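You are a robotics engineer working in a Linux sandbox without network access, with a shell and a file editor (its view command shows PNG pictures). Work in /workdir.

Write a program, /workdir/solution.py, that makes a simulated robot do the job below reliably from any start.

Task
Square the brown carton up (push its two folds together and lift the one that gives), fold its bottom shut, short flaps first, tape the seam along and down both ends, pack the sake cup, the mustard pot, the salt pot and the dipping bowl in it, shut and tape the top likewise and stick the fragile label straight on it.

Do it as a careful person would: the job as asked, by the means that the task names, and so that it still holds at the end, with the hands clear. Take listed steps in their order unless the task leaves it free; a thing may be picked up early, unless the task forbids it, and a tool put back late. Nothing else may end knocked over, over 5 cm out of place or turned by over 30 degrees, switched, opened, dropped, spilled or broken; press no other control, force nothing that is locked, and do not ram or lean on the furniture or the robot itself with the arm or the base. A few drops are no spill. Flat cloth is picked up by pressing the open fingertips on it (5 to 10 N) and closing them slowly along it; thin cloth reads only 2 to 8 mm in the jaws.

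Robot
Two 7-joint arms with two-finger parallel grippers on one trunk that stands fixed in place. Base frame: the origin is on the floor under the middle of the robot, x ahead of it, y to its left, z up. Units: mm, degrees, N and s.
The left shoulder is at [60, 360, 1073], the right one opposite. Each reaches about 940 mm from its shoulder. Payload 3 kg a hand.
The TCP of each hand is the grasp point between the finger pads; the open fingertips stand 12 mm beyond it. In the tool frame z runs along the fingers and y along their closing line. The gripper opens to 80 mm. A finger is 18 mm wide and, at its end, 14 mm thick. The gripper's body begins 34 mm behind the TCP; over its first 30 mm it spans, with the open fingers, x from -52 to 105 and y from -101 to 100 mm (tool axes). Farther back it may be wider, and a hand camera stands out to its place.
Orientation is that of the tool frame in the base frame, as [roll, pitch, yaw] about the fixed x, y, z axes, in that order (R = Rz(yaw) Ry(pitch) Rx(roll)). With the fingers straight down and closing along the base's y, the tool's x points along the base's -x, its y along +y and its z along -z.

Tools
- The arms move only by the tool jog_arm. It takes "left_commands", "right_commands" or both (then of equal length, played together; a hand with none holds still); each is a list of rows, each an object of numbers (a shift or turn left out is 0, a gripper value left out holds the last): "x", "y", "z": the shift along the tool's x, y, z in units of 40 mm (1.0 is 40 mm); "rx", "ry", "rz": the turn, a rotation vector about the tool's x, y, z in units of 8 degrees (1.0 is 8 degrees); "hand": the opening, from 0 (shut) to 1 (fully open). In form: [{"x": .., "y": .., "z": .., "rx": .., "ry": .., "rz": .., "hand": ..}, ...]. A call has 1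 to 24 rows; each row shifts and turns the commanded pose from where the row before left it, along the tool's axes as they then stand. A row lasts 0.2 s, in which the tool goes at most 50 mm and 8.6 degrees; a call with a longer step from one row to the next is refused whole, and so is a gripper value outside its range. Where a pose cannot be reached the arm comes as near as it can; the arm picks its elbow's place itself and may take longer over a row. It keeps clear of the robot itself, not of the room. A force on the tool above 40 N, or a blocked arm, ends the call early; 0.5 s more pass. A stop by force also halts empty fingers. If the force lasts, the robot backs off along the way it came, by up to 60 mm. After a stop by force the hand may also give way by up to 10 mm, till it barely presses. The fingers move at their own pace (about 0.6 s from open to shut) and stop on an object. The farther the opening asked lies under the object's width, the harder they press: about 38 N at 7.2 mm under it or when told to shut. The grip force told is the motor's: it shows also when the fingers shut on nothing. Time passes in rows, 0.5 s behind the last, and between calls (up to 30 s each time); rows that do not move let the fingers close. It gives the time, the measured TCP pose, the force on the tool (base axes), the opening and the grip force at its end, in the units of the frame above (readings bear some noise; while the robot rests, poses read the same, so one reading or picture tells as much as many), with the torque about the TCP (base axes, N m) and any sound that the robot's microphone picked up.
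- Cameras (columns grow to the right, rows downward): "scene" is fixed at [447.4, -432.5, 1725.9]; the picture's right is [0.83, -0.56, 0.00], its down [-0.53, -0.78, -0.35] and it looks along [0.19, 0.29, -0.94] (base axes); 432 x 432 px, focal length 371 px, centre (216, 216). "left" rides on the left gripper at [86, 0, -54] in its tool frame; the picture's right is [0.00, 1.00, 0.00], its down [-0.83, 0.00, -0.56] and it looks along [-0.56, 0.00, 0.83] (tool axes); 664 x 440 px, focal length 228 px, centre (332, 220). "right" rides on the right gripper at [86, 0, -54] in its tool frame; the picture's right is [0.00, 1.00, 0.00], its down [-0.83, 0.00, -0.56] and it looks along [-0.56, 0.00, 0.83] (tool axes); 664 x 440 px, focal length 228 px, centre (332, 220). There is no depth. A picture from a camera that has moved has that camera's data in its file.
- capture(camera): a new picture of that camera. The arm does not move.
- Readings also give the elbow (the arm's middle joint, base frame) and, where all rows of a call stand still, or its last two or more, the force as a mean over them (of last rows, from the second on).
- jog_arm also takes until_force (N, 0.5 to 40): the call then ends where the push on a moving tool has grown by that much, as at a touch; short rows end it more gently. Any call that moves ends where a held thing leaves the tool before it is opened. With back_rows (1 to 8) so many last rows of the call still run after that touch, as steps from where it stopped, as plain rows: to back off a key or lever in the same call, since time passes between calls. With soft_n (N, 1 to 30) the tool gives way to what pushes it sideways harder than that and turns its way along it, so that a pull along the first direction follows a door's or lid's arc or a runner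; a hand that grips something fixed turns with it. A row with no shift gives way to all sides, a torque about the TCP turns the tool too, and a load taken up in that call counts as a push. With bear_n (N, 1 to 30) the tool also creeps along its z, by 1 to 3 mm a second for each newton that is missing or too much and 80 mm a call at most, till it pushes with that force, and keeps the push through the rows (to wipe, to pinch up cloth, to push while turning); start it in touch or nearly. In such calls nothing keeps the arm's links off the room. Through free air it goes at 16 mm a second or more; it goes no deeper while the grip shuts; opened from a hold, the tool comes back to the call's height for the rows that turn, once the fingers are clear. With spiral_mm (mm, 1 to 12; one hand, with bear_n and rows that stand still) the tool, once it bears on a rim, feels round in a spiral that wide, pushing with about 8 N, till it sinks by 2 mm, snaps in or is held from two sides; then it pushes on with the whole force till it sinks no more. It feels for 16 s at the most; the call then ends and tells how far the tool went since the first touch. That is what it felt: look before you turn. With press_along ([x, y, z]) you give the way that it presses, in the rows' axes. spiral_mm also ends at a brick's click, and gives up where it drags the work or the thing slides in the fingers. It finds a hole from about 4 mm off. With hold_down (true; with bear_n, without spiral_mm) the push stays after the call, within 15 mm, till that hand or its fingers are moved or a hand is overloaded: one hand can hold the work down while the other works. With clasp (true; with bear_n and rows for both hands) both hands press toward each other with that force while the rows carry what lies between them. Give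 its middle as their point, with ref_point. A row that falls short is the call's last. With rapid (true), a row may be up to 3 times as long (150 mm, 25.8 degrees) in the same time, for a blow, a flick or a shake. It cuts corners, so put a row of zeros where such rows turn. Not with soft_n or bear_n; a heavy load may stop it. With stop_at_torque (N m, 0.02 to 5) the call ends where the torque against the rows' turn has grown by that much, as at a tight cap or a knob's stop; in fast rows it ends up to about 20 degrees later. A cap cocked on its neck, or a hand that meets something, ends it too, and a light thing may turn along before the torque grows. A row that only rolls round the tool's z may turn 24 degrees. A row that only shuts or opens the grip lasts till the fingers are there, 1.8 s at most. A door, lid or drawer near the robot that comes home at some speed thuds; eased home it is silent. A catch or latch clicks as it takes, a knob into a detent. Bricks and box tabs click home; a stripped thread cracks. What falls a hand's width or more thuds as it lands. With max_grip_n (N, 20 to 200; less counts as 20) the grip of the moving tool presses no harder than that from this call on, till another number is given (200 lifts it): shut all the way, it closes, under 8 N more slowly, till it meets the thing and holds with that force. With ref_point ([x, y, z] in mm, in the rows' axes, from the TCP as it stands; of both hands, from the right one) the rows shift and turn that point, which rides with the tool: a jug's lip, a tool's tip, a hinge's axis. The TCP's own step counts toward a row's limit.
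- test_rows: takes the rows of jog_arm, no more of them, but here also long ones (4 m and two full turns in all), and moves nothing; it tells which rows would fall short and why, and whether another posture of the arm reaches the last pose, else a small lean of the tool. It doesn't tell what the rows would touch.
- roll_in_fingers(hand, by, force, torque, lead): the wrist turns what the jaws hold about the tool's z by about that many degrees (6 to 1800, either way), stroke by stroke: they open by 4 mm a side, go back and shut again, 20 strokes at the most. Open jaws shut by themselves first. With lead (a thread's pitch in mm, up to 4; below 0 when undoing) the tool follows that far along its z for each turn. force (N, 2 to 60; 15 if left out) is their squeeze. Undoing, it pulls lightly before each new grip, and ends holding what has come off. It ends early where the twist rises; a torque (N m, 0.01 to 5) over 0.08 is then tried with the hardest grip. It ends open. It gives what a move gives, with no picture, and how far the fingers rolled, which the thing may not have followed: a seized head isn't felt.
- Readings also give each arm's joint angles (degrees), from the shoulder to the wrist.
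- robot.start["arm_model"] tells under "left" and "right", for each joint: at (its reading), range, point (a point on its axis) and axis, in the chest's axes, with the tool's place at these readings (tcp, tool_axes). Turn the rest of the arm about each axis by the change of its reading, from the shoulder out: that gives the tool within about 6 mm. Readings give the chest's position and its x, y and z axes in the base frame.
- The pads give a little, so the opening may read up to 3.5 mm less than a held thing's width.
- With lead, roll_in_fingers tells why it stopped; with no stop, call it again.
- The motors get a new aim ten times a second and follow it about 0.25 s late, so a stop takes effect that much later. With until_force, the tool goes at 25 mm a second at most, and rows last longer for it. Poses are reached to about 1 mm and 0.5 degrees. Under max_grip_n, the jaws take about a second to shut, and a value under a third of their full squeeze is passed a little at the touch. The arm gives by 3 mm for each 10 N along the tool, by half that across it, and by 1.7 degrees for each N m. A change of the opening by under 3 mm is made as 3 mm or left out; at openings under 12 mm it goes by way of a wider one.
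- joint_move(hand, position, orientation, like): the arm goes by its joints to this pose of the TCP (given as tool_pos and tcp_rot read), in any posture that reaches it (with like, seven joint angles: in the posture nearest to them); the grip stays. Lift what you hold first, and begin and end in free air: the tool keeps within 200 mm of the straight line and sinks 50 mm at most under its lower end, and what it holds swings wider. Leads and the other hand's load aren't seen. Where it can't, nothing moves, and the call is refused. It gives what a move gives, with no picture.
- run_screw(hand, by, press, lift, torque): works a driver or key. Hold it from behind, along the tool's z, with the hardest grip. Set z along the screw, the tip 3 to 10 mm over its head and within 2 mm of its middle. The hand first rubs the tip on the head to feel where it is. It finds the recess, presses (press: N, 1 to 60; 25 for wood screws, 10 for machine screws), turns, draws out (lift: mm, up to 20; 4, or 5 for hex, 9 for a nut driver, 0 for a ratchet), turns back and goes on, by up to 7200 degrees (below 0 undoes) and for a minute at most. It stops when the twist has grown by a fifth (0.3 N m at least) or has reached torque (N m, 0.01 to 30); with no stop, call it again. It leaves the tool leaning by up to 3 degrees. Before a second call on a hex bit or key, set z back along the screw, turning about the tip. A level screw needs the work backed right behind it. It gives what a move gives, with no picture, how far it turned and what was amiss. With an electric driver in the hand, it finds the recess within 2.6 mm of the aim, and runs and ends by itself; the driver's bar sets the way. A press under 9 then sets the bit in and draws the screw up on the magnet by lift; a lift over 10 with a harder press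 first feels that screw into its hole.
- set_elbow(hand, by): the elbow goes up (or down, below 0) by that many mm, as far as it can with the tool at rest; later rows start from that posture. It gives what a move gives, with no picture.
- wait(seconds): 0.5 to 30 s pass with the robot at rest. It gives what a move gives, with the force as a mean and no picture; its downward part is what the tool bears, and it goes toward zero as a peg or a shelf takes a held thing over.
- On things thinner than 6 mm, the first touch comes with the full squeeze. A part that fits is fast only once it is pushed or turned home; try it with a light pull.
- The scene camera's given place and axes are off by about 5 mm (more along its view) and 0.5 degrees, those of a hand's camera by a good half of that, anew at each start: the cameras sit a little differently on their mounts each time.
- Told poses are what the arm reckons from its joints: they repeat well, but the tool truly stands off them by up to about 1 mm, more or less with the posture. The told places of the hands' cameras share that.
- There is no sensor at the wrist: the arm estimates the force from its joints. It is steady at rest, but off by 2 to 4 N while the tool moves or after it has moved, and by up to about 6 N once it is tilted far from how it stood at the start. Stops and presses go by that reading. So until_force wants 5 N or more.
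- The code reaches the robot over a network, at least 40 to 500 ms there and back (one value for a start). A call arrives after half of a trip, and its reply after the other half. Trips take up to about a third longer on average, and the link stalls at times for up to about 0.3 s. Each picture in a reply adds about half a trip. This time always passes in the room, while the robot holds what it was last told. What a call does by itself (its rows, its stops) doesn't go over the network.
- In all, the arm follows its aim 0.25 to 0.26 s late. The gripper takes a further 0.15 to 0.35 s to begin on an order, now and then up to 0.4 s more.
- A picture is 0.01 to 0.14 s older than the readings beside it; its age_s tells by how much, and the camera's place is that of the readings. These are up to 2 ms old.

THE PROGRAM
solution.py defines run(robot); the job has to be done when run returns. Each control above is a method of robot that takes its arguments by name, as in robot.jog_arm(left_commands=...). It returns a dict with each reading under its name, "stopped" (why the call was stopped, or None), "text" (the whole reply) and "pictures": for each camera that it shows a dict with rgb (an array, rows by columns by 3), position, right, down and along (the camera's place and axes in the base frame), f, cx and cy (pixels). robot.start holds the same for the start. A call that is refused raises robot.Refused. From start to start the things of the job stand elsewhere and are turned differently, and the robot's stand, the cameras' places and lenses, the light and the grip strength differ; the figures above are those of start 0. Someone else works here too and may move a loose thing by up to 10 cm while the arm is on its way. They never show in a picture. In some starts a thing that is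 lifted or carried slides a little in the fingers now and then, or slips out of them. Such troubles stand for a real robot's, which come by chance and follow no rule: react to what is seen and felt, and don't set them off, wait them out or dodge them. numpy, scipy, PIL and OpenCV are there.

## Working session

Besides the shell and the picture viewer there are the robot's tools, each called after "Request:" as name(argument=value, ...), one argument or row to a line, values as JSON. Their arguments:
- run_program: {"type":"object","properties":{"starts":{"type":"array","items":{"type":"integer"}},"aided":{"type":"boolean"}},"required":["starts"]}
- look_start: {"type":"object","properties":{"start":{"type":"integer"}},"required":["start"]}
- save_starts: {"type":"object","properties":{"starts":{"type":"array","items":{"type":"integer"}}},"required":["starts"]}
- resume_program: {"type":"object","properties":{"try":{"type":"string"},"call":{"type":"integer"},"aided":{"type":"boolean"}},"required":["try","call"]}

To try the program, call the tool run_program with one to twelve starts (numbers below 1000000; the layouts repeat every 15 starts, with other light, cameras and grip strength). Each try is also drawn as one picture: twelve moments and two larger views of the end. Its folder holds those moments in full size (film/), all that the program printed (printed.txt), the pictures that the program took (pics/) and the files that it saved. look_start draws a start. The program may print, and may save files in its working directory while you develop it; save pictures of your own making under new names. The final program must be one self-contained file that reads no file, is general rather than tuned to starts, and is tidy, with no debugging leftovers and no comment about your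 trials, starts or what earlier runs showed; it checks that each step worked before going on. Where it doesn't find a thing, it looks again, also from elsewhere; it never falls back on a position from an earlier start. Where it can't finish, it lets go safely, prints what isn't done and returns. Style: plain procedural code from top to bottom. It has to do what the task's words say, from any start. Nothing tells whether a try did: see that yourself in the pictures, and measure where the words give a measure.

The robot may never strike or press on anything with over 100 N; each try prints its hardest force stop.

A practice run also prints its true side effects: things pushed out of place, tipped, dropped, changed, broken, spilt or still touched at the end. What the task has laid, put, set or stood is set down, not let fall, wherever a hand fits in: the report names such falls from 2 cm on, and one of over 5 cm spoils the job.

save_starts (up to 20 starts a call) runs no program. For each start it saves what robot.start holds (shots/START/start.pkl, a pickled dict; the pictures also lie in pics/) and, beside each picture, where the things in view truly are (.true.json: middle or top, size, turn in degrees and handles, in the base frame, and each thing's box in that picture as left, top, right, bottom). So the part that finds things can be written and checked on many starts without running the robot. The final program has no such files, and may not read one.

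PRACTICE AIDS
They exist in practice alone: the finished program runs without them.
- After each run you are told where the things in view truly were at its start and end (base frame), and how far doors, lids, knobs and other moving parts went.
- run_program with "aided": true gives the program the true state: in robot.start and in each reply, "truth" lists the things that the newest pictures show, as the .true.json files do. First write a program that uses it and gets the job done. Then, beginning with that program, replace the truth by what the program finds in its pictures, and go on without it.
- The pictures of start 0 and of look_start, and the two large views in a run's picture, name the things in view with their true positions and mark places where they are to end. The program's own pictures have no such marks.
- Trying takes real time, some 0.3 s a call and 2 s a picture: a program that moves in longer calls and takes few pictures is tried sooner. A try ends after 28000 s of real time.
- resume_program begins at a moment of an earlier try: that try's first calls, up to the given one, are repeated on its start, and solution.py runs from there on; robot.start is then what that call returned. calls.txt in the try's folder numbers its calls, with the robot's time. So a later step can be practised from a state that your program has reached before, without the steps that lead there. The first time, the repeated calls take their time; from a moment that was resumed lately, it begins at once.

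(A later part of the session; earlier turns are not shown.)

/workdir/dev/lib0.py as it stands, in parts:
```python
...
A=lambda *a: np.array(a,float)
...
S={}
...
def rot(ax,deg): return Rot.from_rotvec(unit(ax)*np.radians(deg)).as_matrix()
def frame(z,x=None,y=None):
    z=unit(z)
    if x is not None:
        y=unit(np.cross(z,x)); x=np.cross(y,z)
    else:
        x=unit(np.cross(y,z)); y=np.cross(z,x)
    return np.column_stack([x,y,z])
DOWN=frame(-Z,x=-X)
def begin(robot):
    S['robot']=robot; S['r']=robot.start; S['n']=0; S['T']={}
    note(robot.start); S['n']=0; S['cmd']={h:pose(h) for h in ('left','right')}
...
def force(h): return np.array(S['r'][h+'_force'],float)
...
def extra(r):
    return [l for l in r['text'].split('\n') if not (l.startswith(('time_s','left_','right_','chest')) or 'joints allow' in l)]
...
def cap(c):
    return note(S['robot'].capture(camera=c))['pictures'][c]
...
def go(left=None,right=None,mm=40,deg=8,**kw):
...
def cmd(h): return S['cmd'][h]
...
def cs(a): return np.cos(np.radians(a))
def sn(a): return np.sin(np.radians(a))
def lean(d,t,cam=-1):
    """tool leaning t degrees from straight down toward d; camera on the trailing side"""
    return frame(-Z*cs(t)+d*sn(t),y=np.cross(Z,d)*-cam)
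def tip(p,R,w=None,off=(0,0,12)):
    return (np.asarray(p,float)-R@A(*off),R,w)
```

Request:
run_program(
  starts=[13],
  aided=true,
)

```text
start 13: the program ran to its end; ended at 75 s after 20 calls; force stops 3, the hardest at 53 N; side effects: none; picture: runs/015_start13/film.png
truly, at the start (base frame, mm): brown carton middle [731.0, -73.0, 742.0], turned -93.0 degrees; sake cup middle [625.0, 235.0, 760.0], turned 134.0 degrees; brown carton inside top [686.0, -71.0, 818.0], turned -93.0 degrees; mustard pot middle [718.0, 243.0, 761.0], turned -49.0 degrees; salt pot middle [894.0, 91.0, 759.0], turned -24.0 degrees; dipping bowl middle [649.0, 121.0, 757.0], turned 172.0 degrees; fragile label middle [862.0, 282.0, 815.0], turned -81.0 degrees; brown carton back bottom flap middle [634.0, -218.0, 751.0], turned to 0.0 degrees (shut 90.0, open 0.0); brown carton front bottom flap middle [642.0, -68.0, 742.0], turned to 0.0 degrees (shut 90.0, open 0.0); brown carton left bottom flap middle [648.0, -39.0, 748.0], turned to 0.0 degrees (shut 90.0, open 0.0); brown carton back wall middle [723.0, -223.0, 751.0], turned to 178.0 degrees (shut 90.0, open 0.0); brown carton left wall middle [733.0, -43.0, 748.0], turned to 2.0 degrees (shut 90.0, open 0.0); brown carton back top flap middle [811.0, -228.0, 751.0], turned to 0.0 degrees (shut 90.0, open 0.0); label feeder middle [887.0, 286.0, 777.0], turned -81.0 degrees; brown carton left top flap middle [817.0, -48.0, 748.0], turned to 0.0 degrees (shut 90.0, open 0.0); brown carton front top flap middle [820.0, -78.0, 742.0], turned to 0.0 degrees (shut 90.0, open 0.0)
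truly, at the end (base frame, mm): brown carton middle [699.0, -79.0, 742.0], turned -90.0 degrees; sake cup middle [625.0, 235.0, 760.0], turned 134.0 degrees; brown carton inside top [654.0, -79.0, 818.0], turned -90.0 degrees; mustard pot middle [718.0, 243.0, 761.0], turned -49.0 degrees; salt pot middle [894.0, 91.0, 759.0], turned -24.0 degrees; dipping bowl middle [649.0, 121.0, 757.0], turned 172.0 degrees; fragile label middle [862.0, 282.0, 815.0], turned -81.0 degrees; brown carton left wall middle [699.0, -8.0, 810.0], turned to 61.3 degrees (shut 90.0, open 0.0); brown carton left top flap middle [784.0, -9.0, 810.0], turned to 0.0 degrees (shut 90.0, open 0.0); brown carton left bottom flap middle [614.0, -8.0, 810.0], turned to 0.0 degrees (shut 90.0, open 0.0); brown carton right wall middle [698.0, -222.0, 809.0], turned to 61.3 degrees (shut 90.0, open 0.0); brown carton back wall middle [698.0, -151.0, 877.0], turned to 118.7 degrees (shut 90.0, open 0.0); brown carton front top flap middle [787.0, -80.0, 742.0], turned to 0.1 degrees (shut 90.0, open 0.0); brown carton front bottom flap middle [610.0, -79.0, 742.0], turned to 0.0 degrees (shut 90.0, open 0.0); brown carton right top flap middle [783.0, -222.0, 808.0], turned to -0.0 degrees (shut 90.0, open 0.0); brown carton right bottom flap middle [613.0, -221.0, 808.0], turned to -0.0 degrees (shut 90.0, open 0.0)
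truly, parts that move: brown carton back bottom flap turns from 90 (shut) to 0 (open) degrees: 0 at the start, 0 to 0 on the way, 0 at the end; brown carton front bottom flap turns from 90 (shut) to 0 (open) degrees: 0 at the start, 0 to 0 on the way, 0 at the end; brown carton left bottom flap turns from 90 (shut) to 0 (open) degrees: 0 at the start, 0 to 0 on the way, 0 at the end; brown carton back wall turns from 90 (shut) to 0 (open) degrees: 178 at the start, 45 to 178 on the way, 118.7 at the end; brown carton left wall turns from 90 (shut) to 0 (open) degrees: 2 at the start, 2 to 135 on the way, 61.3 at the end; brown carton back top flap turns from 90 (shut) to 0 (open) degrees: 0 at the start, 0 to 0 on the way, 0 at the end; brown carton left top flap turns from 90 (shut) to 0 (open) degrees: 0 at the start, 0 to 0 on the way, 0 at the end; brown carton front top flap turns from 90 (shut) to 0 (open) degrees: 0 at the start, 0 to 0.1 on the way, 0.1 at the end
2, 1, 42, 42, 1, 0, 38) t=20 L[711.1, -69.1, 911.5] F[1.3, 1.5, -4.2] w50.0 R[706.2, -250.2, 923.5] F[-1.0, -4.9, -2.7] w50.0 stopped in row 5 (right hand): the force on the tool passed its limit at 53 N (the readings are from after the
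      C[709.0, -162.0, 838.0] yaw-90.0 tilt42 bbf=0 btf=0 bw=45 fbf=0 ftf=0 in[664.0, -213.0, 894.0]/-90.0 lbf=0 ltf=0 lw=135 
[11] held t=41 L[711.2, -67.7, 911.8] F[0.6, 2.5, -3.3] w50.0 R[706.3, -248.7, 924.1] F[-1.2, -4.7, -2.5] w50.0
      C[710.0, -161.0, 838.0] yaw-90.0 tilt42 bbf=0 btf=0 bw=45 fbf=0 ftf=0 in[664.0, -212.0, 895.0]/-90.0 lbf=0 ltf=0 lw=135 
[12] (60, 65, 1, 36, 30, 1, 0, 38) t=42 L[709.9, -64.2, 908.3] F[-0.8, 2.6, -2.8] w50.0 R[704.5, -245.0, 923.4] F[-1.7, -6.6, -2.8] w50.0 stopped in row 5 (right hand): the force on the tool passed its limit at 48 N (the readings are from after the
      C[708.0, -158.0, 836.0] yaw-90.0 tilt41 bbf=0 btf=0 bw=45 fbf=0 ftf=0 in[662.0, -208.0, 893.0]/-90.0 lbf=0 ltf=0 lw=135 
[13] (45, 55, 1, 30, 20, 1, 0, 38) t=44 L[700.2, -22.6, 869.9] F[-0.8, 0.7, -1.8] w50.0 R[701.2, -233.3, 906.7] F[-1.1, -3.4, 4.3] w50.0
      C[699.0, -133.0, 802.0] yaw-90.0 tilt35 bbf=0 btf=-0 bw=56 fbf=-0 ftf=0 in[654.0, -177.0, 865.0]/-90.0 lbf=0 ltf=0 lw=124 
[14] (35, 55, -4, 30, 20, 1, 0.2, 38) t=46 L[700.5, -14.3, 846.5] F[-0.7, 2.2, -3.2] w50.0 R[701.3, -244.8, 905.8] F[-4.5, -4.5, 14.4] w50.0
      C[699.0, -125.0, 790.0] yaw-90.0 tilt28 bbf=0 btf=-0 bw=68 fbf=-0 ftf=0 in[654.0, -161.0, 858.0]/-90.0 lbf=0 ltf=0 lw=112 
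[15] (20, 55, -10, 30, 20, 1, 0.4, 20) t=48 L[700.5, 11.2, 810.2] F[-0.8, -0.7, -1.3] w50.0 R[700.1, -272.0, 884.5] F[-0.5, -2.5, 1.0] w50.0
      C[699.0, -79.0, 742.0] yaw-90.0 tilt0 bbf=0 btf=0 bw=122 fbf=0 ftf=0 in[654.0, -79.0, 818.0]/-90.0 lbf=0 ltf=0 lw=58 
      C[699.0, -79.0, 742.0] yaw-90.0 tilt0 bbf=0 btf=0 bw=119 fbf=0 ftf=0 in[654.0, -79.0, 818.0]/-90.0 lbf=0 ltf=0 lw=61 
[17] low t=52 L[700.4, 41.9, 766.6] F[-0.1, -0.9, -2.1] w50.0 R[699.9, -312.8, 963.4] F[-1.5, -1.2, -1.1] w50.0
      C[699.0, -79.0, 742.0] yaw-90.0 tilt0 bbf=0 btf=0 bw=119 fbf=0 ftf=0 in[654.0, -79.0, 818.0]/-90.0 lbf=0 ltf=0 lw=61 
[18] off t=54 L[700.0, 81.1, 767.7] F[-1.6, -1.9, -1.2] w50.0 R[700.0, -312.8, 963.4] F[-1.6, -1.3, -1.1] w50.0
      C[699.0, -79.0, 742.0] yaw-90.0 tilt0 bbf=0 btf=0 bw=119 fbf=0 ftf=0 in[654.0, -79.0, 818.0]/-90.0 lbf=0 ltf=0 lw=61 
      C[699.0, -79.0, 742.0] yaw-90.0 tilt0 bbf=0 btf=0 bw=119 fbf=0 ftf=0 in[654.0, -79.0, 818.0]/-90.0 lbf=0 ltf=0 lw=61
```

```bash
cd /workdir/dev; cat >> lib0.py <<'E'
def other(h): return 'left' if h=='right' else 'right'
def log(tag,cam=None):
    if cam: cap(cam)
    r=S['r']; T=S['T']; s=f"{S['n']} {tag}:"
    for h in ('left','right'): s+=f" {h[0].upper()}"+str(np.round(force(h)).astype(int).tolist()).replace(' ','')
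    seen={t['name'] for t in r.get('truth',[])}
    for n,t in sorted(T.items()):
        if n not in seen: continue
        if n=='brown carton': s+=f" C{[int(a) for a in t['centre']]}/{t['yaw']:.0f}/{t['tilt']}".replace(', ',',')
        elif n.startswith('brown carton') and 'now' in t and abs(t['now'])>1.5 and n[13:] not in('back wall','right wall'): s+=' '+''.join(w[0] for w in n.split()[2:4])+f"={t['now']:.0f}"
    print(s,*[e[:100] for e in extra(r) if not e.startswith('stops so') and 'picture' not in e and not cam])
def joints(): print('   q',*[[round(a) for a in S['r'][h+'_joint angles']] for h in ('left','right')],'w',S['r']['left_width'],S['r']['right_width'],S['r']['left_grasp_force'],S['r']['right_grasp_force'])
E
cat > e8.py <<'E'
def run(robot):
    begin(robot)
    p,R=cmd('left'); q,Q=cmd('right'); u=rot(Z,-25)@X
    go(left=[(p+Z*80,R),(A(640,200,1020),frame(-Y*sn(70)-Z*cs(70),x=-X)),(A(660,200,1000),frame(-Y*sn(85)-Z*cs(85),x=Z),80)]); joints()
    go(right=[(q+u*60-Z*12,Q),(q+u*80+Z*40,Q,80)],mm=8); log('released','scene')
    c=S['T']['brown carton']; u=rot(Z,c['yaw'])@X; v=np.cross(Z,u); B=A(*S['T']['brown carton back wall']['centre']); h=B[2]-740
    R0=frame(v,x=-u); g=B+u*40-v*97.5
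    go(right=[(g-v*60+Z*120,lean(v,10)),tip(g-v*60,R0)]); joints()
    go(right=tip(g,R0),mm=15); log('at','right')
    go(right=tip(g,R0,0)); log('pinch'); joints()
    U=-Y; W=X; C=A(690,-100,740); g1=C+W*76.75+U*40; dy=-90-c['yaw']
    P=[]
    for k in np.linspace(0,1,13):
        p=g+(g1-g)*k; p[2]=740+223*sn(90*k)+h*cs(90*k)+5
        P.append(tip(p,rot(Z,dy*k)@rot(u,-90*k)@R0))
    go(right=P[:7],mm=15,deg=5); log('half','left'); joints()
    go(right=P[7:],mm=15,deg=5); log('up','left'); joints()
    go(right=(P[-1][0]-Z*8,P[-1][1]),mm=3); log('down')
    H=172.5
    L=lambda a,b,c: C+U*a+W*b+Z*(H+c)
    RL=frame(U*sn(85)-Z*cs(85),x=Z)
    def plough(a,w=0,o=70):
        r=48-12*a/90
        return tip(L(-105+r*sn(a)-3.5*cs(a),w,r*cs(a)+3.5*sn(a)),RL,o,off=(-9,0,12))
    a=plough(0)
    go(left=(a[0]-U*85+W*10,RL,70)); log('before','left')
    for d in (40,20,0): go(left=(a[0]-U*d+W*d/8,RL),mm=8); log(f'd{d}')
    for a in (15,30,45,60,75,90,97,103): go(left=plough(a),mm=6); log(f'a{a}')
    joints(); cap('left'); cap('right'); cap('scene')
E
./mk lib0.py e8.py
```

```text
built
```

Request:
resume_program(
  try="009_start13",
  call=14,
  aided=true,
)

```text
start 13: the program ran to its end; ended at 78 s after 29 calls; force stops 3, the hardest at 57 N; side effects: pk carton back bottom is still touched; pk carton left bottom is still touched; picture: runs/016_start13/film.png
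truly, at the start (base frame, mm): brown carton middle [731.0, -73.0, 742.0], turned -93.0 degrees; sake cup middle [625.0, 235.0, 760.0], turned 134.0 degrees; brown carton inside top [686.0, -71.0, 818.0], turned -93.0 degrees; mustard pot middle [718.0, 243.0, 761.0], turned -49.0 degrees; salt pot middle [894.0, 91.0, 759.0], turned -24.0 degrees; dipping bowl middle [649.0, 121.0, 757.0], turned 172.0 degrees; fragile label middle [862.0, 282.0, 815.0], turned -81.0 degrees; brown carton back bottom flap middle [634.0, -218.0, 751.0], turned to 0.0 degrees (shut 90.0, open 0.0); brown carton front bottom flap middle [642.0, -68.0, 742.0], turned to 0.0 degrees (shut 90.0, open 0.0); brown carton left bottom flap middle [648.0, -39.0, 748.0], turned to 0.0 degrees (shut 90.0, open 0.0); brown carton back wall middle [723.0, -223.0, 751.0], turned to 178.0 degrees (shut 90.0, open 0.0); brown carton left wall middle [733.0, -43.0, 748.0], turned to 2.0 degrees (shut 90.0, open 0.0); brown carton back top flap middle [811.0, -228.0, 751.0], turned to 0.0 degrees (shut 90.0, open 0.0); label feeder middle [887.0, 286.0, 777.0], turned -81.0 degrees; brown carton left top flap middle [817.0, -48.0, 748.0], turned to 0.0 degrees (shut 90.0, open 0.0); brown carton front top flap middle [820.0, -78.0, 742.0], turned to 0.0 degrees (shut 90.0, open 0.0)
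truly, at the end (base frame, mm): brown carton middle [727.0, -120.0, 817.0], turned -73.0 degrees; brown carton inside top [729.0, -108.0, 905.0], turned -73.0 degrees; salt pot middle [894.0, 91.0, 759.0], turned -24.0 degrees; dipping bowl middle [649.0, 121.0, 757.0], turned 172.0 degrees; fragile label middle [862.0, 282.0, 815.0], turned -81.0 degrees; brown carton left bottom flap middle [680.0, -20.0, 912.0], turned to -46.8 degrees (shut 90.0, open 0.0); brown carton back bottom flap middle [749.0, -163.0, 996.0], turned to -18.0 degrees (shut 90.0, open 0.0); brown carton left wall middle [741.0, -34.0, 864.0], turned to 62.0 degrees (shut 90.0, open 0.0); brown carton right bottom flap middle [732.0, -252.0, 937.0], turned to 0.1 degrees (shut 90.0, open 0.0); brown carton back wall middle [815.0, -151.0, 939.0], turned to 118.0 degrees (shut 90.0, open 0.0); brown carton front bottom flap middle [654.0, -136.0, 865.0], turned to -1.4 degrees (shut 90.0, open 0.0); brown carton right wall middle [801.0, -237.0, 891.0], turned to 62.0 degrees (shut 90.0, open 0.0); brown carton left top flap middle [810.0, -19.0, 818.0], turned to -1.4 degrees (shut 90.0, open 0.0); brown carton back top flap middle [888.0, -136.0, 890.0], turned to 0.0 degrees (shut 90.0, open 0.0); brown carton front top flap middle [802.0, -104.0, 772.0], turned to 6.5 degrees (shut 90.0, open 0.0); brown carton right top flap middle [871.0, -223.0, 844.0], turned to -0.3 degrees (shut 90.0, open 0.0)
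truly, parts that move: brown carton back bottom flap turns from 90 (shut) to 0 (open) degrees: 0 at the start, -18 to 0.1 on the way, -18 at the end; brown carton front bottom flap turns from 90 (shut) to 0 (open) degrees: 0 at the start, -1.5 to 0 on the way, -1.4 at the end; brown carton left bottom flap turns from 90 (shut) to 0 (open) degrees: 0 at the start, -46.8 to 12.7 on the way, -46.8 at the end; brown carton back wall turns from 90 (shut) to 0 (open) degrees: 178 at the start, 55.5 to 178 on the way, 118 at the end; brown carton left wall turns from 90 (shut) to 0 (open) degrees: 2 at the start, 2 to 124.5 on the way, 62 at the end; brown carton back top flap turns from 90 (shut) to 0 (open) degrees: 0 at the start, 0 to 0 on the way, 0 at the end; brown carton left top flap turns from 90 (shut) to 0 (open) degrees: 0 at the start, -2.3 to 0.3 on the way, -1.4 at the end; brown carton front top flap turns from 90 (shut) to 0 (open) degrees: 0 at the start, 0 to 6.5 on the way, 6.5 at the end
r as the arm can: row 2 (row 2: the arm would meet the other arm; short by 38.0 mm and 0.0 degrees) stops so far: 1, the hardest at 53 N
   q [59, 31, -17, 99, 1, 27, 20] [-7, 44, 24, 84, -19, 57, -134] w 66.0 50.0 0.2 0.1
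3 released: L[-1,-2,0] R[0,-2,0] C[649,-168,742]/-25/0 lw=62
   q [59, 31, -17, 99, 1, 27, 20] [-42, 44, 25, 111, 83, 74, -62] w 66.0 79.9 0.0 0.1
7 at: L[-1,-2,0] R[-6,-3,-4] C[649,-168,742]/-25/0 lw=62
8 pinch: L[-1,-2,0] R[-6,-3,-4] C[649,-168,742]/-25/0 lw=62
   q [59, 31, -17, 99, 1, 27, 20] [-38, 46, 28, 109, 87, 69, -62] w 66.0 3.4 0.1 43.1
10 half: L[-4,1,0] R[0,-4,-2] C[694,-187,816]/-55/36 bb=-9 lb=10 lw=87
   q [59, 31, -17, 99, 1, 27, 20] [-9, 19, 25, 117, 63, 7, 9] w 66.3 3.4 0.6 43.0
!! right hand out of reach, approached as far as the arm can: row 2 (row 2: the arm would meet the other arm; short by 4.0 mm and 2.0 degrees) stops so far: 1, the hardest at 53 N
12 up: L[-4,0,-2] R[0,-4,-2] C[700,-194,820]/-60/39 bb=-11 lb=13 lw=94
   q [59, 31, -17, 99, 1, 27, 20] [61, 27, -51, 113, 77, 25, 17] w 66.0 3.4 0.4 42.9
!! right hand out of reach, approached as far as the arm can: row 2 (row 2: the arm would meet the other arm; short by 3.0 mm and 2.0 degrees) stops so far: 1, the hardest at 53 N
13 down: L[-4,0,-2] R[0,-4,-2] C[700,-194,820]/-60/39 bb=-11 lb=13 lw=94 right hand out of reach, approached as far as the arm can: row 2 (row 2: the arm would meet the othe
15 before: L[0,1,-4] R[1,-2,-1] C[685,-164,825]/-65/44 bb=-7 lw=82
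16 d40: L[-8,-8,-2] R[2,-2,-2] C[692,-147,827]/-69/44 bb=-8 lw=75 stopped in row 5 (left hand): the force on the tool passed its limit at 47 N (the readings are from 
17 d20: L[-1,-3,-5] R[-2,-2,1] C[704,-106,833]/-74/45 bb=-7 lb=-41 lt=-2 lw=55
18 d0: L[0,-3,-5] R[-2,-2,1] C[704,-106,832]/-73/44 bb=-7 lb=-41 lt=-2 lw=55
19 a15: L[0,-2,-4] R[-2,-2,1] C[704,-106,832]/-73/44 bb=-7 lb=-40 lt=-2 lw=55
20 a30: L[-3,-2,-3] R[-1,-4,0] C[710,-106,829]/-73/42 bb=-9 lb=-39 lt=-2 lw=55
21 a45: L[0,-3,-6] R[-1,-3,-1] C[718,-108,825]/-73/39 bb=-13 lb=-39 lt=-2 lw=56
22 a60: L[0,-3,-5] R[-1,-3,-1] C[718,-108,825]/-73/39 bb=-13 lb=-39 lw=56
23 a75: L[-1,-1,-3] R[0,-3,-2] C[720,-110,823]/-73/38 bb=-14 lb=-39 lw=57
24 a90: L[-2,-1,-3] R[-1,-3,-2] C[725,-116,819]/-73/35 bb=-17 lb=-43 lw=60
25 a97: L[-1,-2,-2] R[-2,-2,-3] C[726,-118,817]/-73/35 bb=-18 lb=-45 lw=61
26 a103: L[0,-1,-4] R[-1,-2,-2] C[727,-120,817]/-73/34 bb=-18 lb=-47 lw=62
   q [9, 46, 10, 93, 95, 70, 41] [65, 33, -55, 110, 67, 22, 36] w 70.0 3.4 0.7 43.7
```

```bash
cd /workdir/dev; cat >> lib0.py <<'E'
class Stop(Exception): pass
go0=go
def go(ok=False,**kw):
    r=go0(**kw)
    if not ok and ('out of reach' in r['text'] or (r['stopped'] and 'as was asked' not in r['stopped'])):
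        log('FAILED'); joints(); cap('left'); cap('right'); raise Stop()
    return r
E
cat mk; cat > tail0.py <<'E'
run0=run
def run(robot):
    try: run0(robot)
    except Stop: print('stopped')
E
cat > mk <<'E'
#!/bin/bash
cd /workdir/dev; cat "$@" tail0.py > ../solution.py && python3 -m py_compile ../solution.py && echo built
E
python3 - <<'E'
s=open('e8.py').read().split('\n')
s[3],s[4]=s[4].replace("(q+u*80+Z*40,Q,80)]","(q+u*60+Z*60,Q,80),(A(720,-400,980),Q)]").replace('mm=8','mm=15'),s[3]
open('e8.py','w').write('\n'.join(s))
E
./mk lib0.py e8.py
```

```text
#!/bin/bash
cd /workdir/dev; cat "$@" > ../solution.py; python3 -m py_compile ../solution.py && echo built
built
```

Request:
resume_program(
  try="009_start13",
  call=14,
  aided=true,
)

```text
start 13: the program ran to its end; ended at 81 s after 29 calls; force stops 0; side effects: pk carton left bottom is still touched; pk carton back bottom is still touched; picture: runs/017_start13/film.png
truly, at the start (base frame, mm): brown carton middle [731.0, -73.0, 742.0], turned -93.0 degrees; sake cup middle [625.0, 235.0, 760.0], turned 134.0 degrees; brown carton inside top [686.0, -71.0, 818.0], turned -93.0 degrees; mustard pot middle [718.0, 243.0, 761.0], turned -49.0 degrees; salt pot middle [894.0, 91.0, 759.0], turned -24.0 degrees; dipping bowl middle [649.0, 121.0, 757.0], turned 172.0 degrees; fragile label middle [862.0, 282.0, 815.0], turned -81.0 degrees; brown carton back bottom flap middle [634.0, -218.0, 751.0], turned to 0.0 degrees (shut 90.0, open 0.0); brown carton front bottom flap middle [642.0, -68.0, 742.0], turned to 0.0 degrees (shut 90.0, open 0.0); brown carton left bottom flap middle [648.0, -39.0, 748.0], turned to 0.0 degrees (shut 90.0, open 0.0); brown carton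 back wall middle [723.0, -223.0, 751.0], turned to 178.0 degrees (shut 90.0, open 0.0); brown carton left wall middle [733.0, -43.0, 748.0], turned to 2.0 degrees (shut 90.0, open 0.0); brown carton back top flap middle [811.0, -228.0, 751.0], turned to 0.0 degrees (shut 90.0, open 0.0); label feeder middle [887.0, 286.0, 777.0], turned -81.0 degrees; brown carton left top flap middle [817.0, -48.0, 748.0], turned to 0.0 degrees (shut 90.0, open 0.0); brown carton front top flap middle [820.0, -78.0, 742.0], turned to 0.0 degrees (shut 90.0, open 0.0)
truly, at the end (base frame, mm): brown carton middle [613.0, -102.0, 866.0], turned -90.0 degrees; brown carton inside top [690.0, -102.0, 911.0], turned -90.0 degrees; salt pot middle [894.0, 91.0, 759.0], turned -24.0 degrees; dipping bowl middle [649.0, 121.0, 757.0], turned 172.0 degrees; fragile label middle [862.0, 282.0, 815.0], turned -81.0 degrees; brown carton left bottom flap middle [690.0, -33.0, 912.0], turned to 91.9 degrees (shut 90.0, open 0.0); brown carton back bottom flap middle [766.0, -101.0, 955.0], turned to 0.3 degrees (shut 90.0, open 0.0); brown carton left wall middle [690.0, 5.0, 866.0], turned to 90.6 degrees (shut 90.0, open 0.0); brown carton right bottom flap middle [690.0, -208.0, 951.0], turned to 0.1 degrees (shut 90.0, open 0.0); brown carton back wall middle [767.0, -101.0, 866.0], turned to 89.4 degrees (shut 90.0, open 0.0); brown carton front bottom flap middle [613.0, -102.0, 955.0], turned to 0.0 degrees (shut 90.0, open 0.0); brown carton right wall middle [690.0, -208.0, 866.0], turned to 90.6 degrees (shut 90.0, open 0.0); brown carton back top flap middle [766.0, -101.0, 778.0], turned to 0.2 degrees (shut 90.0, open 0.0); brown carton front top flap middle [614.0, -102.0, 778.0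], turned to 1.3 degrees (shut 90.0, open 0.0); brown carton right top flap middle [690.0, -208.0, 782.0], turned to -0.0 degrees (shut 90.0, open 0.0); carton leaflet middle [1106.0, -112.0, 873.0], turned -75.0 degrees
truly, parts that move: brown carton back bottom flap turns from 90 (shut) to 0 (open) degrees: 0 at the start, -1.2 to 0.4 on the way, 0.3 at the end; brown carton front bottom flap turns from 90 (shut) to 0 (open) degrees: 0 at the start, 0 to 0 on the way, 0 at the end; brown carton left bottom flap turns from 90 (shut) to 0 (open) degrees: 0 at the start, 0 to 91.9 on the way, 91.9 at the end; brown carton back wall turns from 90 (shut) to 0 (open) degrees: 178 at the start, 89.4 to 178 on the way, 89.4 at the end; brown carton left wall turns from 90 (shut) to 0 (open) degrees: 2 at the start, 2 to 90.6 on the way, 90.6 at the end; brown carton back top flap turns from 90 (shut) to 0 (open) degrees: 0 at the start, 0 to 0.4 on the way, 0.2 at the end; brown carton left top flap turns from 90 (shut) to 0 (open) degrees: 0 at the start, 0 to 0 on the way, 0 at the end; brown carton front top flap turns from 90 (shut) to 0 (open) degrees: 0 at the start, 0 to 1.4 on the way, 1.3 at the end
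2 released: L[-1,-2,-2] R[-1,-2,0] C[650,-169,742]/-25/0 lw=62
   q [-1, 28, -4, 110, 85, 90, 42] [-25, 27, 25, 98, -13, 58, -151] w 79.9 79.9 0.0 0.0
   q [-1, 29, -4, 109, 85, 91, 42] [-44, 45, 27, 111, 82, 73, -62] w 79.9 79.9 0.1 0.1
7 at: L[-1,-2,-4] R[-4,-4,-4] lw=62
8 pinch: L[-1,-2,-4] R[-3,-3,-4] C[650,-169,742]/-25/0 lw=62
   q [-1, 29, -4, 109, 85, 91, 42] [-39, 47, 29, 109, 86, 68, -62] w 79.9 3.4 0.0 43.1
10 half: L[-2,-2,-4] R[-2,-2,-4] C[660,-154,831]/-57/44 lw=67
   q [-1, 29, -4, 109, 85, 91, 42] [-9, 19, 26, 117, 62, 7, 10] w 79.9 3.4 0.0 43.0
12 up: L[-1,-3,-4] R[1,0,-1] C[625,-42,867]/-90/88 lw=67
   q [-1, 28, -4, 109, 85, 91, 42] [27, 41, -14, 74, 10, 67, 102] w 79.9 3.4 0.0 43.0
13 down: L[-1,-3,-4] R[0,0,7] C[625,-41,866]/-90/90 lw=67
15 before: L[-1,-2,-5] R[1,1,6] C[625,-41,867]/-90/90 lw=67
16 d40: L[0,-1,-5] R[0,0,6] C[620,-54,867]/-90/90 lw=72
17 d20: L[0,-2,-4] R[2,0,6] C[615,-75,867]/-90/90 lb=3 lw=80
18 d0: L[-1,-1,-4] R[1,1,6] C[613,-95,867]/-90/90 lb=5 lw=88
19 a15: L[0,1,-2] R[1,-1,6] C[613,-101,866]/-90/90 lb=11 lw=90
20 a30: L[0,1,1] R[1,-1,6] C[613,-102,866]/-90/90 lb=25 lw=91
21 a45: L[0,-1,1] R[1,-1,6] C[613,-102,866]/-90/90 lb=40 lw=91
22 a60: L[0,2,0] R[0,-2,7] C[613,-102,866]/-90/90 lb=55 lw=91
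23 a75: L[0,0,1] R[0,-2,7] C[613,-102,866]/-90/90 lb=70 lw=91
24 a90: L[-1,0,2] R[1,-1,6] C[613,-102,866]/-90/90 lb=84 lw=91
25 a97: L[0,-1,1] R[1,-1,6] C[613,-102,866]/-90/90 lb=92 lw=91
26 a103: L[-2,-1,7] R[2,-1,6] C[613,-102,866]/-90/90 lb=92 lw=91
   q [13, 45, 5, 93, 97, 73, 41] [27, 41, -14, 73, 10, 67, 103] w 70.0 3.4 0.4 42.8
```

```bash
cd /workdir/dev; tail -3 ../runs/017*/calls.txt; cat > e9.py <<'E'
def run(robot):
    begin(robot)
    U=-Y; W=X; C=A(690,-102,740); H=172.5
    L=lambda a,b,c: C+U*a+W*b+Z*(H+c)
    RL=frame(U*sn(85)-Z*cs(85),x=Z); RR=frame(-U*sn(85)-Z*cs(85),x=Z)
    lt=lambda w,h,o: tip(L(-70,w,h),RL,o,off=(-9,0,12))
    go(left=[lt(0,2,20),lt(38,2,20)],mm=8); log('shift','left')
    go(left=lt(38,-6,20),mm=3); log('press')
    p,R=cmd('right'); go(right=[(p,R,40)]*3+[(p+Z*60,R,40)],mm=15); log('rel')
    def plough(a):
        r=48-13*a/90
        return tip(L(105-r*sn(a)+3.5*cs(a),-47,r*cs(a)+3.5*sn(a)),RR,80,off=(-9,0,12))
    a=plough(0)
    go(right=[(A(740,-300,1030),frame(-Z,x=X+Y),80),(a[0]+U*60+Z*30,RR),(a[0]+U*20,RR)]); joints()
    go(right=[plough(a) for a in (0,15,30,45,60,75,90,95)],mm=8); log('B')
    def fold(a,out=0):
        r=48-8*a/90; w=-75+r*sn(a)-3.5*cs(a)-out; z=r*cs(a)+3.5*sn(a); ro=np.degrees(np.arcsin(z/94))
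        R=rot(-U,ro)@RR
        return tip(L(70,w,3.5+z-2+8*sn(ro)),R,80,off=(-9,-40,12))
    go(right=fold(0,14),mm=8,deg=5); log('rolled')
    for a in (0,15,30,45,60,75,90): go(right=fold(a),mm=6); log(f'N{a}')
    joints(); cap('right'); cap('left')
    p,R=cmd('right'); go(right=(p+U*60+Z*3,R),mm=10); log('out','left')
    R1=frame(-Z,x=-U); g=L(30,76.75,3.5+47)
    go(right=[(p+U*70+Z*100,RR),(A(740,-280,1050),frame(-Z,x=X+Y),40),tip(g+Z*50,R1)]); log('over','right')
    go(right=tip(g,R1),mm=12); go(right=tip(g,R1,0)); log('pinch')
    p,R=cmd('left'); go(left=[(p+Z*8,R),(p+Z*8-U*60,R)],mm=8); go(left=(p+Z*50-U*200,R)); log('left out','left')
    Rs=[rot(Z,a) for a in np.linspace(0,65,8)]
    go(right=[tip(C+Q@(g-C)+Z,Q@R1) for Q in Rs],mm=15,deg=5); log('yawed','left'); joints()
    p,R=cmd('right'); go(right=[(p,R,40)]*3+[(p+Z*50,R,40)],mm=15); log('rel')
    U=Rs[-1]@U; W=Rs[-1]@W
    RN=lean(W,30); RF=lean(-W,35)
    def lf(s,a,r,u): return L(u,s*(75-r*sn(a)+3.5*cs(a)),3.5+r*cs(a)+3.5*sn(a))
    go(right=[(p+Z*70-W*100,frame(-Z,x=-U-W)),tip(lf(-1,10,60,20),RN,60,off=(-9,0,12))]); joints()
    go(left=[tip(lf(1,-20,60,-40)+W*30,RF,50,off=(-9,0,12))]); joints(); log('ready','left')
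    for a in (40,60,80,90): go(right=tip(lf(-1,a,50-a/6,20),RN,off=(-9 if a<60 else 9,0,12)),mm=8); log(f'N{a}')
    p,R=cmd('right'); go(right=(p-Z*6,R),mm=3); log('press')
    for a in (0,20,40,55,70,80,90): go(left=tip(lf(1,a,60,-40),RF,off=(-9 if a<56 else 9,0,12)),mm=8); log(f'F{a}')
    go(left=tip(L(-55,-6,7),RF,off=(9,0,12)),mm=5); log('slid')
    go(left=tip(L(-55,-6,0),RF,off=(9,0,12)),mm=3); log('pressed')
    go(right=[(p+Z*30-W*30,R),(A(700,-420,1000),DOWN)],mm=20); log('right off','left'); joints(); cap('right'); cap('scene')
E
./mk lib0.py e9.py
```

```text
41 80.3 s capture
42 80.6 s capture
43 81.0 s capture
built
```

Request:
resume_program(
  try="017_start13",
  call=43,
  aided=true,
)

```text
start 13: the program ran to its end; ended at 136 s after 32 calls; force stops 0; side effects: none; picture: runs/018_start13/film.png
truly, at the start (base frame, mm): brown carton middle [731.0, -73.0, 742.0], turned -93.0 degrees; sake cup middle [625.0, 235.0, 760.0], turned 134.0 degrees; brown carton inside top [686.0, -71.0, 818.0], turned -93.0 degrees; mustard pot middle [718.0, 243.0, 761.0], turned -49.0 degrees; salt pot middle [894.0, 91.0, 759.0], turned -24.0 degrees; dipping bowl middle [649.0, 121.0, 757.0], turned 172.0 degrees; fragile label middle [862.0, 282.0, 815.0], turned -81.0 degrees; brown carton back bottom flap middle [634.0, -218.0, 751.0], turned to 0.0 degrees (shut 90.0, open 0.0); brown carton front bottom flap middle [642.0, -68.0, 742.0], turned to 0.0 degrees (shut 90.0, open 0.0); brown carton left bottom flap middle [648.0, -39.0, 748.0], turned to 0.0 degrees (shut 90.0, open 0.0); brown carton back wall middle [723.0, -223.0, 751.0], turned to 178.0 degrees (shut 90.0, open 0.0); brown carton left wall middle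 [733.0, -43.0, 748.0], turned to 2.0 degrees (shut 90.0, open 0.0); brown carton back top flap middle [811.0, -228.0, 751.0], turned to 0.0 degrees (shut 90.0, open 0.0); label feeder middle [887.0, 286.0, 777.0], turned -81.0 degrees; brown carton left top flap middle [817.0, -48.0, 748.0], turned to 0.0 degrees (shut 90.0, open 0.0); brown carton front top flap middle [820.0, -78.0, 742.0], turned to 0.0 degrees (shut 90.0, open 0.0)
truly, at the end (base frame, mm): brown carton middle [600.0, -137.0, 866.0], turned -77.0 degrees; sake cup middle [625.0, 235.0, 760.0], turned 134.0 degrees; brown carton inside top [674.0, -120.0, 911.0], turned -77.0 degrees; mustard pot middle [718.0, 243.0, 761.0], turned -49.0 degrees; salt pot middle [894.0, 91.0, 759.0], turned -24.0 degrees; dipping bowl middle [649.0, 121.0, 757.0], turned 172.0 degrees; fragile label middle [862.0, 282.0, 815.0], turned -81.0 degrees; brown carton right bottom flap middle [696.0, -202.0, 939.0], turned to 46.9 degrees (shut 90.0, open 0.0); brown carton front bottom flap middle [598.0, -138.0, 955.0], turned to -2.2 degrees (shut 90.0, open 0.0); brown carton back bottom flap middle [752.0, -113.0, 955.0], turned to -1.4 degrees (shut 90.0, open 0.0); brown carton right wall middle [700.0, -229.0, 866.0], turned to 85.6 degrees (shut 90.0, open 0.0); brown carton left bottom flap middle [656.0, -52.0, 935.0], turned to 55.6 degrees (shut 90.0, open 0.0); brown carton back wall middle [751.0, -113.0, 866.0], turned to 94.4 degrees (shut 90.0, open 0.0); brown carton left wall middle [651.0, -21.0, 866.0], turned to 85.6 degrees (shut 90.0, open 0.0); brown carton right top flap middle [700.0, -229.0, 782.0], turned to -0.0 degrees (shut 90.0, open 0.0); brown carton front top flap middle [600.0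, -137.0, 778.0], turned to 0.3 degrees (shut 90.0, open 0.0)
truly, parts that move: brown carton back bottom flap turns from 90 (shut) to 0 (open) degrees: 0 at the start, -7.4 to 1.3 on the way, -1.4 at the end; brown carton front bottom flap turns from 90 (shut) to 0 (open) degrees: 0 at the start, -2.2 to 4.5 on the way, -2.2 at the end; brown carton left bottom flap turns from 90 (shut) to 0 (open) degrees: 0 at the start, 0 to 92.9 on the way, 55.6 at the end; brown carton back wall turns from 90 (shut) to 0 (open) degrees: 178 at the start, 88.2 to 178 on the way, 94.4 at the end; brown carton left wall turns from 90 (shut) to 0 (open) degrees: 2 at the start, 2 to 91.8 on the way, 85.6 at the end; brown carton back top flap turns from 90 (shut) to 0 (open) degrees: 0 at the start, 0 to 7.9 on the way, 1.2 at the end; brown carton left top flap turns from 90 (shut) to 0 (open) degrees: 0 at the start, 0 to 0 on the way, 0 at the end; brown carton front top flap turns from 90 (shut) to 0 (open) degrees: 0 at the start, -4.6 to 1.4 on the way, 0.3 at the end
2 shift: L[-2,-2,4] R[3,-2,6] C[615,-101,866]/-91/90 bt=2 lb=92 lw=91
3 press: L[-6,-1,18] R[5,-2,5] C[615,-101,866]/-91/90 bt=2 lb=93 lw=91
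4 rel: L[-1,-2,17] R[-1,-1,0] C[617,-101,866]/-91/90 bt=3 ft=-2 lb=93 lw=91
   q [14, 51, 3, 83, 96, 73, 46] [20, 35, -34, 111, 92, 106, 37] w 20.7 79.9 1.3 0.0
6 B: L[-1,-2,17] R[-3,-2,4] C[622,-101,866]/-87/90 bt=3 lb=93 lw=87 rb=92
7 rolled: L[-4,-1,18] R[-2,-5,5] C[613,-101,866]/-92/90 bt=2 lb=93 lw=92 rb=83
8 N0: L[1,-3,17] R[-7,-3,6] C[620,-101,866]/-89/90 bt=3 lb=93 lw=89 rb=82
9 N15: L[6,-3,15] R[-13,-4,8] C[627,-102,866]/-86/90 bt=5 ft=-3 lb=93 lw=87 rb=82
10 N30: L[7,-4,14] R[-12,-4,8] C[634,-106,866]/-83/90 bt=6 ft=-3 lb=93 lw=87 rb=82
11 N45: L[10,-4,15] R[-13,-4,8] C[640,-109,866]/-80/90 bt=7 ft=-4 lb=93 lw=87 rb=82
12 N60: L[9,-4,16] R[-12,-2,8] C[643,-111,866]/-79/90 bt=8 ft=-5 lb=93 lw=87 rb=83
13 N75: L[3,-1,16] R[-7,-3,7] C[642,-111,866]/-79/90 bt=7 fb=4 ft=-4 lb=93 lw=87 rb=83
14 N90: L[6,-2,15] R[-10,-3,10] C[643,-111,866]/-79/90 bt=8 fb=3 ft=-4 lb=93 lw=87 rb=84
   q [14, 51, 3, 83, 96, 72, 46] [21, 46, -29, 99, 100, 102, 42] w 20.1 79.9 0.2 0.8
18 out: L[-2,0,18] R[-5,-2,-4] C[641,-112,866]/-79/90 bt=6 ft=-3 lb=93 lw=87 rb=47
20 over: L[-2,-1,17] R[0,-2,1] C[641,-112,866]/-79/90 bt=6 ft=-3 lb=93 lw=87 rb=47
22 pinch: L[-2,-2,18] R[1,0,4] C[633,-113,866]/-83/90 bb=-2 bt=5 ft=-2 lb=93 lw=91 rb=52
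25 left out: L[-1,-2,-5] R[0,-1,1] C[633,-106,866]/-81/90 bt=2 lb=62 lw=87 rb=47
27 yawed: L[-2,-2,-5] R[0,-1,1] C[646,-114,866]/-77/90 bt=2 lb=61 lw=87 rb=47
   q [1, 42, -4, 92, 87, 89, 45] [51, 54, -45, 64, 36, 75, 35] w 20.4 0.0 0.0 33.4
28 rel: L[-2,-2,-5] R[0,-3,0] C[646,-114,866]/-77/90 bt=2 lb=61 lw=87 rb=47
   q [1, 42, -4, 92, 87, 89, 45] [41, 18, -30, 116, 54, 41, -91] w 20.4 59.8 0.1 0.0
!! left hand out of reach, approached as far as the arm can: row 10 (row 10: joint 7 at its end (1 is at the shoulder); short by 5.0 mm and 6.0 degrees) stops so far: 1, the hardest at 53 N
30 FAILED: L[0,-4,-4] R[-1,-1,-3] C[600,-137,866]/-77/90 fb=-2 lb=56 lw=86 rb=47 left hand out of reach, approached as far as the arm can: row 10 (row 10: joint 7 at its end (1 is a
   q [27, 28, -17, 106, 90, 53, 119] [41, 18, -30, 116, 53, 41, -91] w 50.3 59.8 0.0 0.0
stopped
```

```bash
cd /workdir/dev; cat > e9.py <<'E'
def run(robot):
    begin(robot)
    U=-Y; W=X; C=A(690,-102,740); H=172.5
    L=lambda a,b,c: C+U*a+W*b+Z*(H+c)
    def R_(s): return frame(-s*U*sn(73)-Z*cs(73),x=Z)
    def plough(s,a):
        r=48-18*min(a,90)/90
        return tip(L(s*(105-r*sn(a)+3.5*cs(a)),-47,r*cs(a)+3.5*sn(a)),R_(s),80,off=(-9,0,12))
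    def fold(s,ro,o,w=9,h=-1):
        return tip(L(s*75,w,h),rot(-U,ro)@R_(s),o,off=(-9,s*(o/2+14),12))
    def both(f,args,tag,**kw):
        go(left=[f(-1,*a) for a in args],right=[f(1,*a) for a in args],**kw); log(tag)
    p,R=cmd('left'); a=plough(-1,0)
    go(left=[(p+Z*10,R),(p+Z*40-U*50,R,80),(a[0]-U*20,a[1])],mm=12); log('left out','left')
    p,R=cmd('right'); go(right=[(p+Z*3,R)]+[(p+Z*3,R,40)]*3+[(p+Z*60,R,40)],mm=15); log('rel')
    a=plough(1,0)
    go(right=[(A(740,-300,1030),frame(-Z,x=X+Y),80),(a[0]+U*60+Z*30,a[1]),(a[0]+U*20,a[1])]); joints()
    both(plough,[(a,) for a in (0,15,30,45,60,75,90)],'90',mm=8)
    both(plough,[(98,)],'98',mm=8)
    both(fold,[(14,80,3),(28,80,-8)],'rolled',mm=8,deg=5)
    for o in (70,60,50,40,30): both(fold,[(28+(80-o)/10,o,-8)]*2,f'o{o}',mm=8,deg=5)
    both(fold,[(25,36,10),(16,42,25)],'on',mm=6,deg=4)
    both(fold,[(3,44,30)],'flat',mm=6,deg=4)
    joints()
    p,R=cmd('right'); q,Q=cmd('left')
    go(right=[(p+Z*8,R),(p+U*50+Z*20,R),(p+U*70+Z*100,R)],left=[(q+Z*8,Q),(q-U*50+Z*20,Q),(q-U*150+Z*100,Q)],mm=10); log('out','left')
    R1=frame(-Z,x=-U); g=L(30,76.75,3.5+47)
    go(right=[(A(740,-280,1050),frame(-Z,x=X+Y),40),tip(g+Z*50,R1)]); log('over','right')
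    go(right=tip(g,R1),mm=12); go(right=tip(g,R1,0)); log('pinch')
    Rs=[rot(Z,a) for a in np.linspace(0,65,8)]
    go(right=[tip(C+Q@(g-C)+Z,Q@R1) for Q in Rs],mm=15,deg=5); log('yawed','left'); joints()
    p,R=cmd('right'); go(right=[(p,R,40)]*3+[(p+Z*50,R,40)],mm=15); log('rel')
    U=Rs[-1]@U; W=Rs[-1]@W
    RN=lean(W,30); RF=lean(-W,35)
    def lf(s,a,r,u): return L(u,s*(75-r*sn(a)+3.5*cs(a)),3.5+r*cs(a)+3.5*sn(a))
    go(right=[(p+Z*70-W*100,frame(-Z,x=-U-W)),tip(lf(-1,10,60,20),RN,60,off=(-9,0,12))]); joints()
    go(left=[(A(690,130,1030),frame(-Y-Z,x=X)),tip(lf(1,-20,60,-40)+W*30,RF,50,off=(-9,0,12))]); joints(); log('ready','left')
    for a in (40,60,80,90): go(right=tip(lf(-1,a,50-a/6,20),RN,off=(-9 if a<60 else 9,0,12)),mm=8); log(f'N{a}')
    p,R=cmd('right'); go(right=(p-Z*6,R),mm=3); log('press')
    for a in (0,20,40,55,70,80,90): go(left=tip(lf(1,a,60,-40),RF,off=(-9 if a<56 else 9,0,12)),mm=8); log(f'F{a}')
    go(left=tip(L(-55,-6,7),RF,off=(9,0,12)),mm=5); log('slid')
    go(left=tip(L(-55,-6,0),RF,off=(9,0,12)),mm=3); log('pressed')
    go(right=[(p+Z*30-W*30,R),(A(700,-420,1000),DOWN)],mm=20); log('right off','left'); joints(); cap('right'); cap('scene')
E
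./mk lib0.py e9.py
```

```text
built
```

Request:
resume_program(
  try="017_start13",
  call=43,
  aided=true,
)

```text
start 13: the program ran to its end; ended at 101 s after 11 calls; force stops 1, the hardest at 48 N; side effects: pk carton left bottom is still touched; pk carton right bottom is still touched; pk carton front bottom is still touched; picture: runs/019_start13/film.png
truly, at the start (base frame, mm): brown carton middle [731.0, -73.0, 742.0], turned -93.0 degrees; sake cup middle [625.0, 235.0, 760.0], turned 134.0 degrees; brown carton inside top [686.0, -71.0, 818.0], turned -93.0 degrees; mustard pot middle [718.0, 243.0, 761.0], turned -49.0 degrees; salt pot middle [894.0, 91.0, 759.0], turned -24.0 degrees; dipping bowl middle [649.0, 121.0, 757.0], turned 172.0 degrees; fragile label middle [862.0, 282.0, 815.0], turned -81.0 degrees; brown carton back bottom flap middle [634.0, -218.0, 751.0], turned to 0.0 degrees (shut 90.0, open 0.0); brown carton front bottom flap middle [642.0, -68.0, 742.0], turned to 0.0 degrees (shut 90.0, open 0.0); brown carton left bottom flap middle [648.0, -39.0, 748.0], turned to 0.0 degrees (shut 90.0, open 0.0); brown carton back wall middle [723.0, -223.0, 751.0], turned to 178.0 degrees (shut 90.0, open 0.0); brown carton left wall middle [733.0, -43.0, 748.0], turned to 2.0 degrees (shut 90.0, open 0.0); brown carton back top flap middle [811.0, -228.0, 751.0], turned to 0.0 degrees (shut 90.0, open 0.0); label feeder middle [887.0, 286.0, 777.0], turned -81.0 degrees; brown carton left top flap middle [817.0, -48.0, 748.0], turned to 0.0 degrees (shut 90.0, open 0.0); brown carton front top flap middle [820.0, -78.0, 742.0], turned to 0.0 degrees (shut 90.0, open 0.0)
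truly, at the end (base frame, mm): brown carton middle [609.0, -86.0, 893.0], turned -85.0 degrees; brown carton inside top [692.0, -78.0, 921.0], turned -85.0 degrees; salt pot middle [894.0, 91.0, 759.0], turned -24.0 degrees; dipping bowl middle [649.0, 121.0, 757.0], turned 172.0 degrees; fragile label middle [862.0, 282.0, 815.0], turned -81.0 degrees; brown carton left bottom flap middle [688.0, -8.0, 924.0], turned to 89.2 degrees (shut 90.0, open 0.0); brown carton right bottom flap middle [709.0, -177.0, 960.0], turned to 8.0 degrees (shut 90.0, open 0.0); brown carton front bottom flap middle [628.0, -84.0, 980.0], turned to 2.1 degrees (shut 90.0, open 0.0); brown carton right wall middle [693.0, -184.0, 878.0], turned to 91.5 degrees (shut 90.0, open 0.0); brown carton left wall middle [674.0, 29.0, 878.0], turned to 91.5 degrees (shut 90.0, open 0.0); brown carton back bottom flap middle [777.0, -67.0, 949.0], turned to -1.4 degrees (shut 90.0, open 0.0); brown carton right top flap middle [675.0, -185.0, 795.0], turned to 0.6 degrees (shut 90.0, open 0.0); brown carton back wall middle [758.0, -69.0, 862.0], turned to 88.5 degrees (shut 90.0, open 0.0); brown carton left top flap middle [656.0, 28.0, 794.0], turned to -0.3 degrees (shut 90.0, open 0.0); brown carton front top flap middle [591.0, -88.0, 806.0], turned to 0.5 degrees (shut 90.0, open 0.0); brown carton back top flap middle [760.0, -68.0, 776.0], turned to -30.9 degrees (shut 90.0, open 0.0)
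truly, parts that move: brown carton back bottom flap turns from 90 (shut) to 0 (open) degrees: 0 at the start, -3.4 to 0.3 on the way, -1.4 at the end; brown carton front bottom flap turns from 90 (shut) to 0 (open) degrees: 0 at the start, -0.6 to 2.1 on the way, 2.1 at the end; brown carton left bottom flap turns from 90 (shut) to 0 (open) degrees: 0 at the start, 0 to 92.9 on the way, 89.2 at the end; brown carton back wall turns from 90 (shut) to 0 (open) degrees: 178 at the start, 87.2 to 178 on the way, 88.5 at the end; brown carton left wall turns from 90 (shut) to 0 (open) degrees: 2 at the start, 2 to 92.8 on the way, 91.5 at the end; brown carton back top flap turns from 90 (shut) to 0 (open) degrees: 0 at the start, -42.7 to 0.6 on the way, -30.9 at the end; brown carton left top flap turns from 90 (shut) to 0 (open) degrees: 0 at the start, -0.3 to 0 on the way, -0.3 at the end; brown carton front top flap turns from 90 (shut) to 0 (open) degrees: 0 at the start, 0 to 1.3 on the way, 0.5 at the end
2 left out: L[-1,-2,-4] R[1,-1,6] C[613,-91,866]/-90/90 lb=50 lw=86
3 rel: L[-1,-2,-4] R[-1,-1,-1] C[613,-91,866]/-90/90 lb=50 lw=86
   q [15, 28, 1, 110, 89, 67, 45] [26, 31, -38, 112, 86, 95, 40] w 79.9 79.9 0.1 0.1
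5 90: L[0,10,16] R[-2,-16,12] C[613,-84,866]/-87/90 bb=-3 lb=81 lw=93 rb=17
6 98: L[-1,11,21] R[-2,-18,14] C[613,-84,866]/-87/90 bb=-3 lb=83 lw=93 rb=17
7 rolled: L[-9,14,15] R[-3,-20,15] C[594,-86,894]/-86/104 bt=-40 fb=2 lb=93 lw=92 rb=15
8 o70: L[-18,18,26] R[2,-21,12] C[598,-86,897]/-86/105 bt=-43 fb=2 lb=93 lw=92 rb=15
9 FAILED: L[-2,2,6] R[-4,-8,0] C[609,-86,895]/-85/103 bt=-32 fb=2 lb=91 lw=91 rb=8 stopped in row 2 (left hand): the force on the tool passed its limit at 48 N (the readings are from 
   q [17, 35, 1, 100, 85, 72, 72] [26, 37, -34, 106, 87, 98, 68] w 79.9 60.2 0.1 0.1
stopped
```

```bash
cd /workdir/dev; python3 - <<'E'
s=open('e9.py').read()
a=s.index("    p,R=cmd('left'); a=plough(-1,0)"); b=s.index("    both(fold,[(14,80,3)")
s=s[:a]+'''    a=plough(-1,0)
    go(left=(a[0]-U*75,a[1],80),mm=20); log('left out','left')
    go(left=a,mm=8); log('0')
    for q in ((15,30),(45,60,75,90),(100,),(110,)): go(left=[plough(-1,a) for a in q],mm=6); log(f'A{q[-1]}')
    p,R=cmd('right'); go(right=[(p+Z*3,R)]+[(p+Z*3,R,40)]*3+[(p+Z*60,R,40)],mm=15); log('rel')
    a=plough(1,0)
    go(right=[(A(740,-300,1030),frame(-Z,x=X+Y),80),(a[0]+U*60+Z*30,a[1]),(a[0]+U*20,a[1])]); joints()
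    for q in ((0,15,30),(45,60,75,90),(100,)): go(right=[plough(1,a) for a in q],mm=6); log(f'B{q[-1]}')
'''+s[b:]
s=s.replace('r=48-18*min(a,90)/90','r=54-19*min(a,80)/80').replace('L(s*75,w,h)','L(s*73,w,h)').replace('h=-1)','h=-2)')
open('e9.py','w').write(s)
E
./mk lib0.py e9.py; sed -n 27,30p ../runs/017*/calls.txt
```

```text
built
27 65.2 s jog_arm
28 66.5 s jog_arm
29 66.7 s capture
30 68.7 s jog_arm
```

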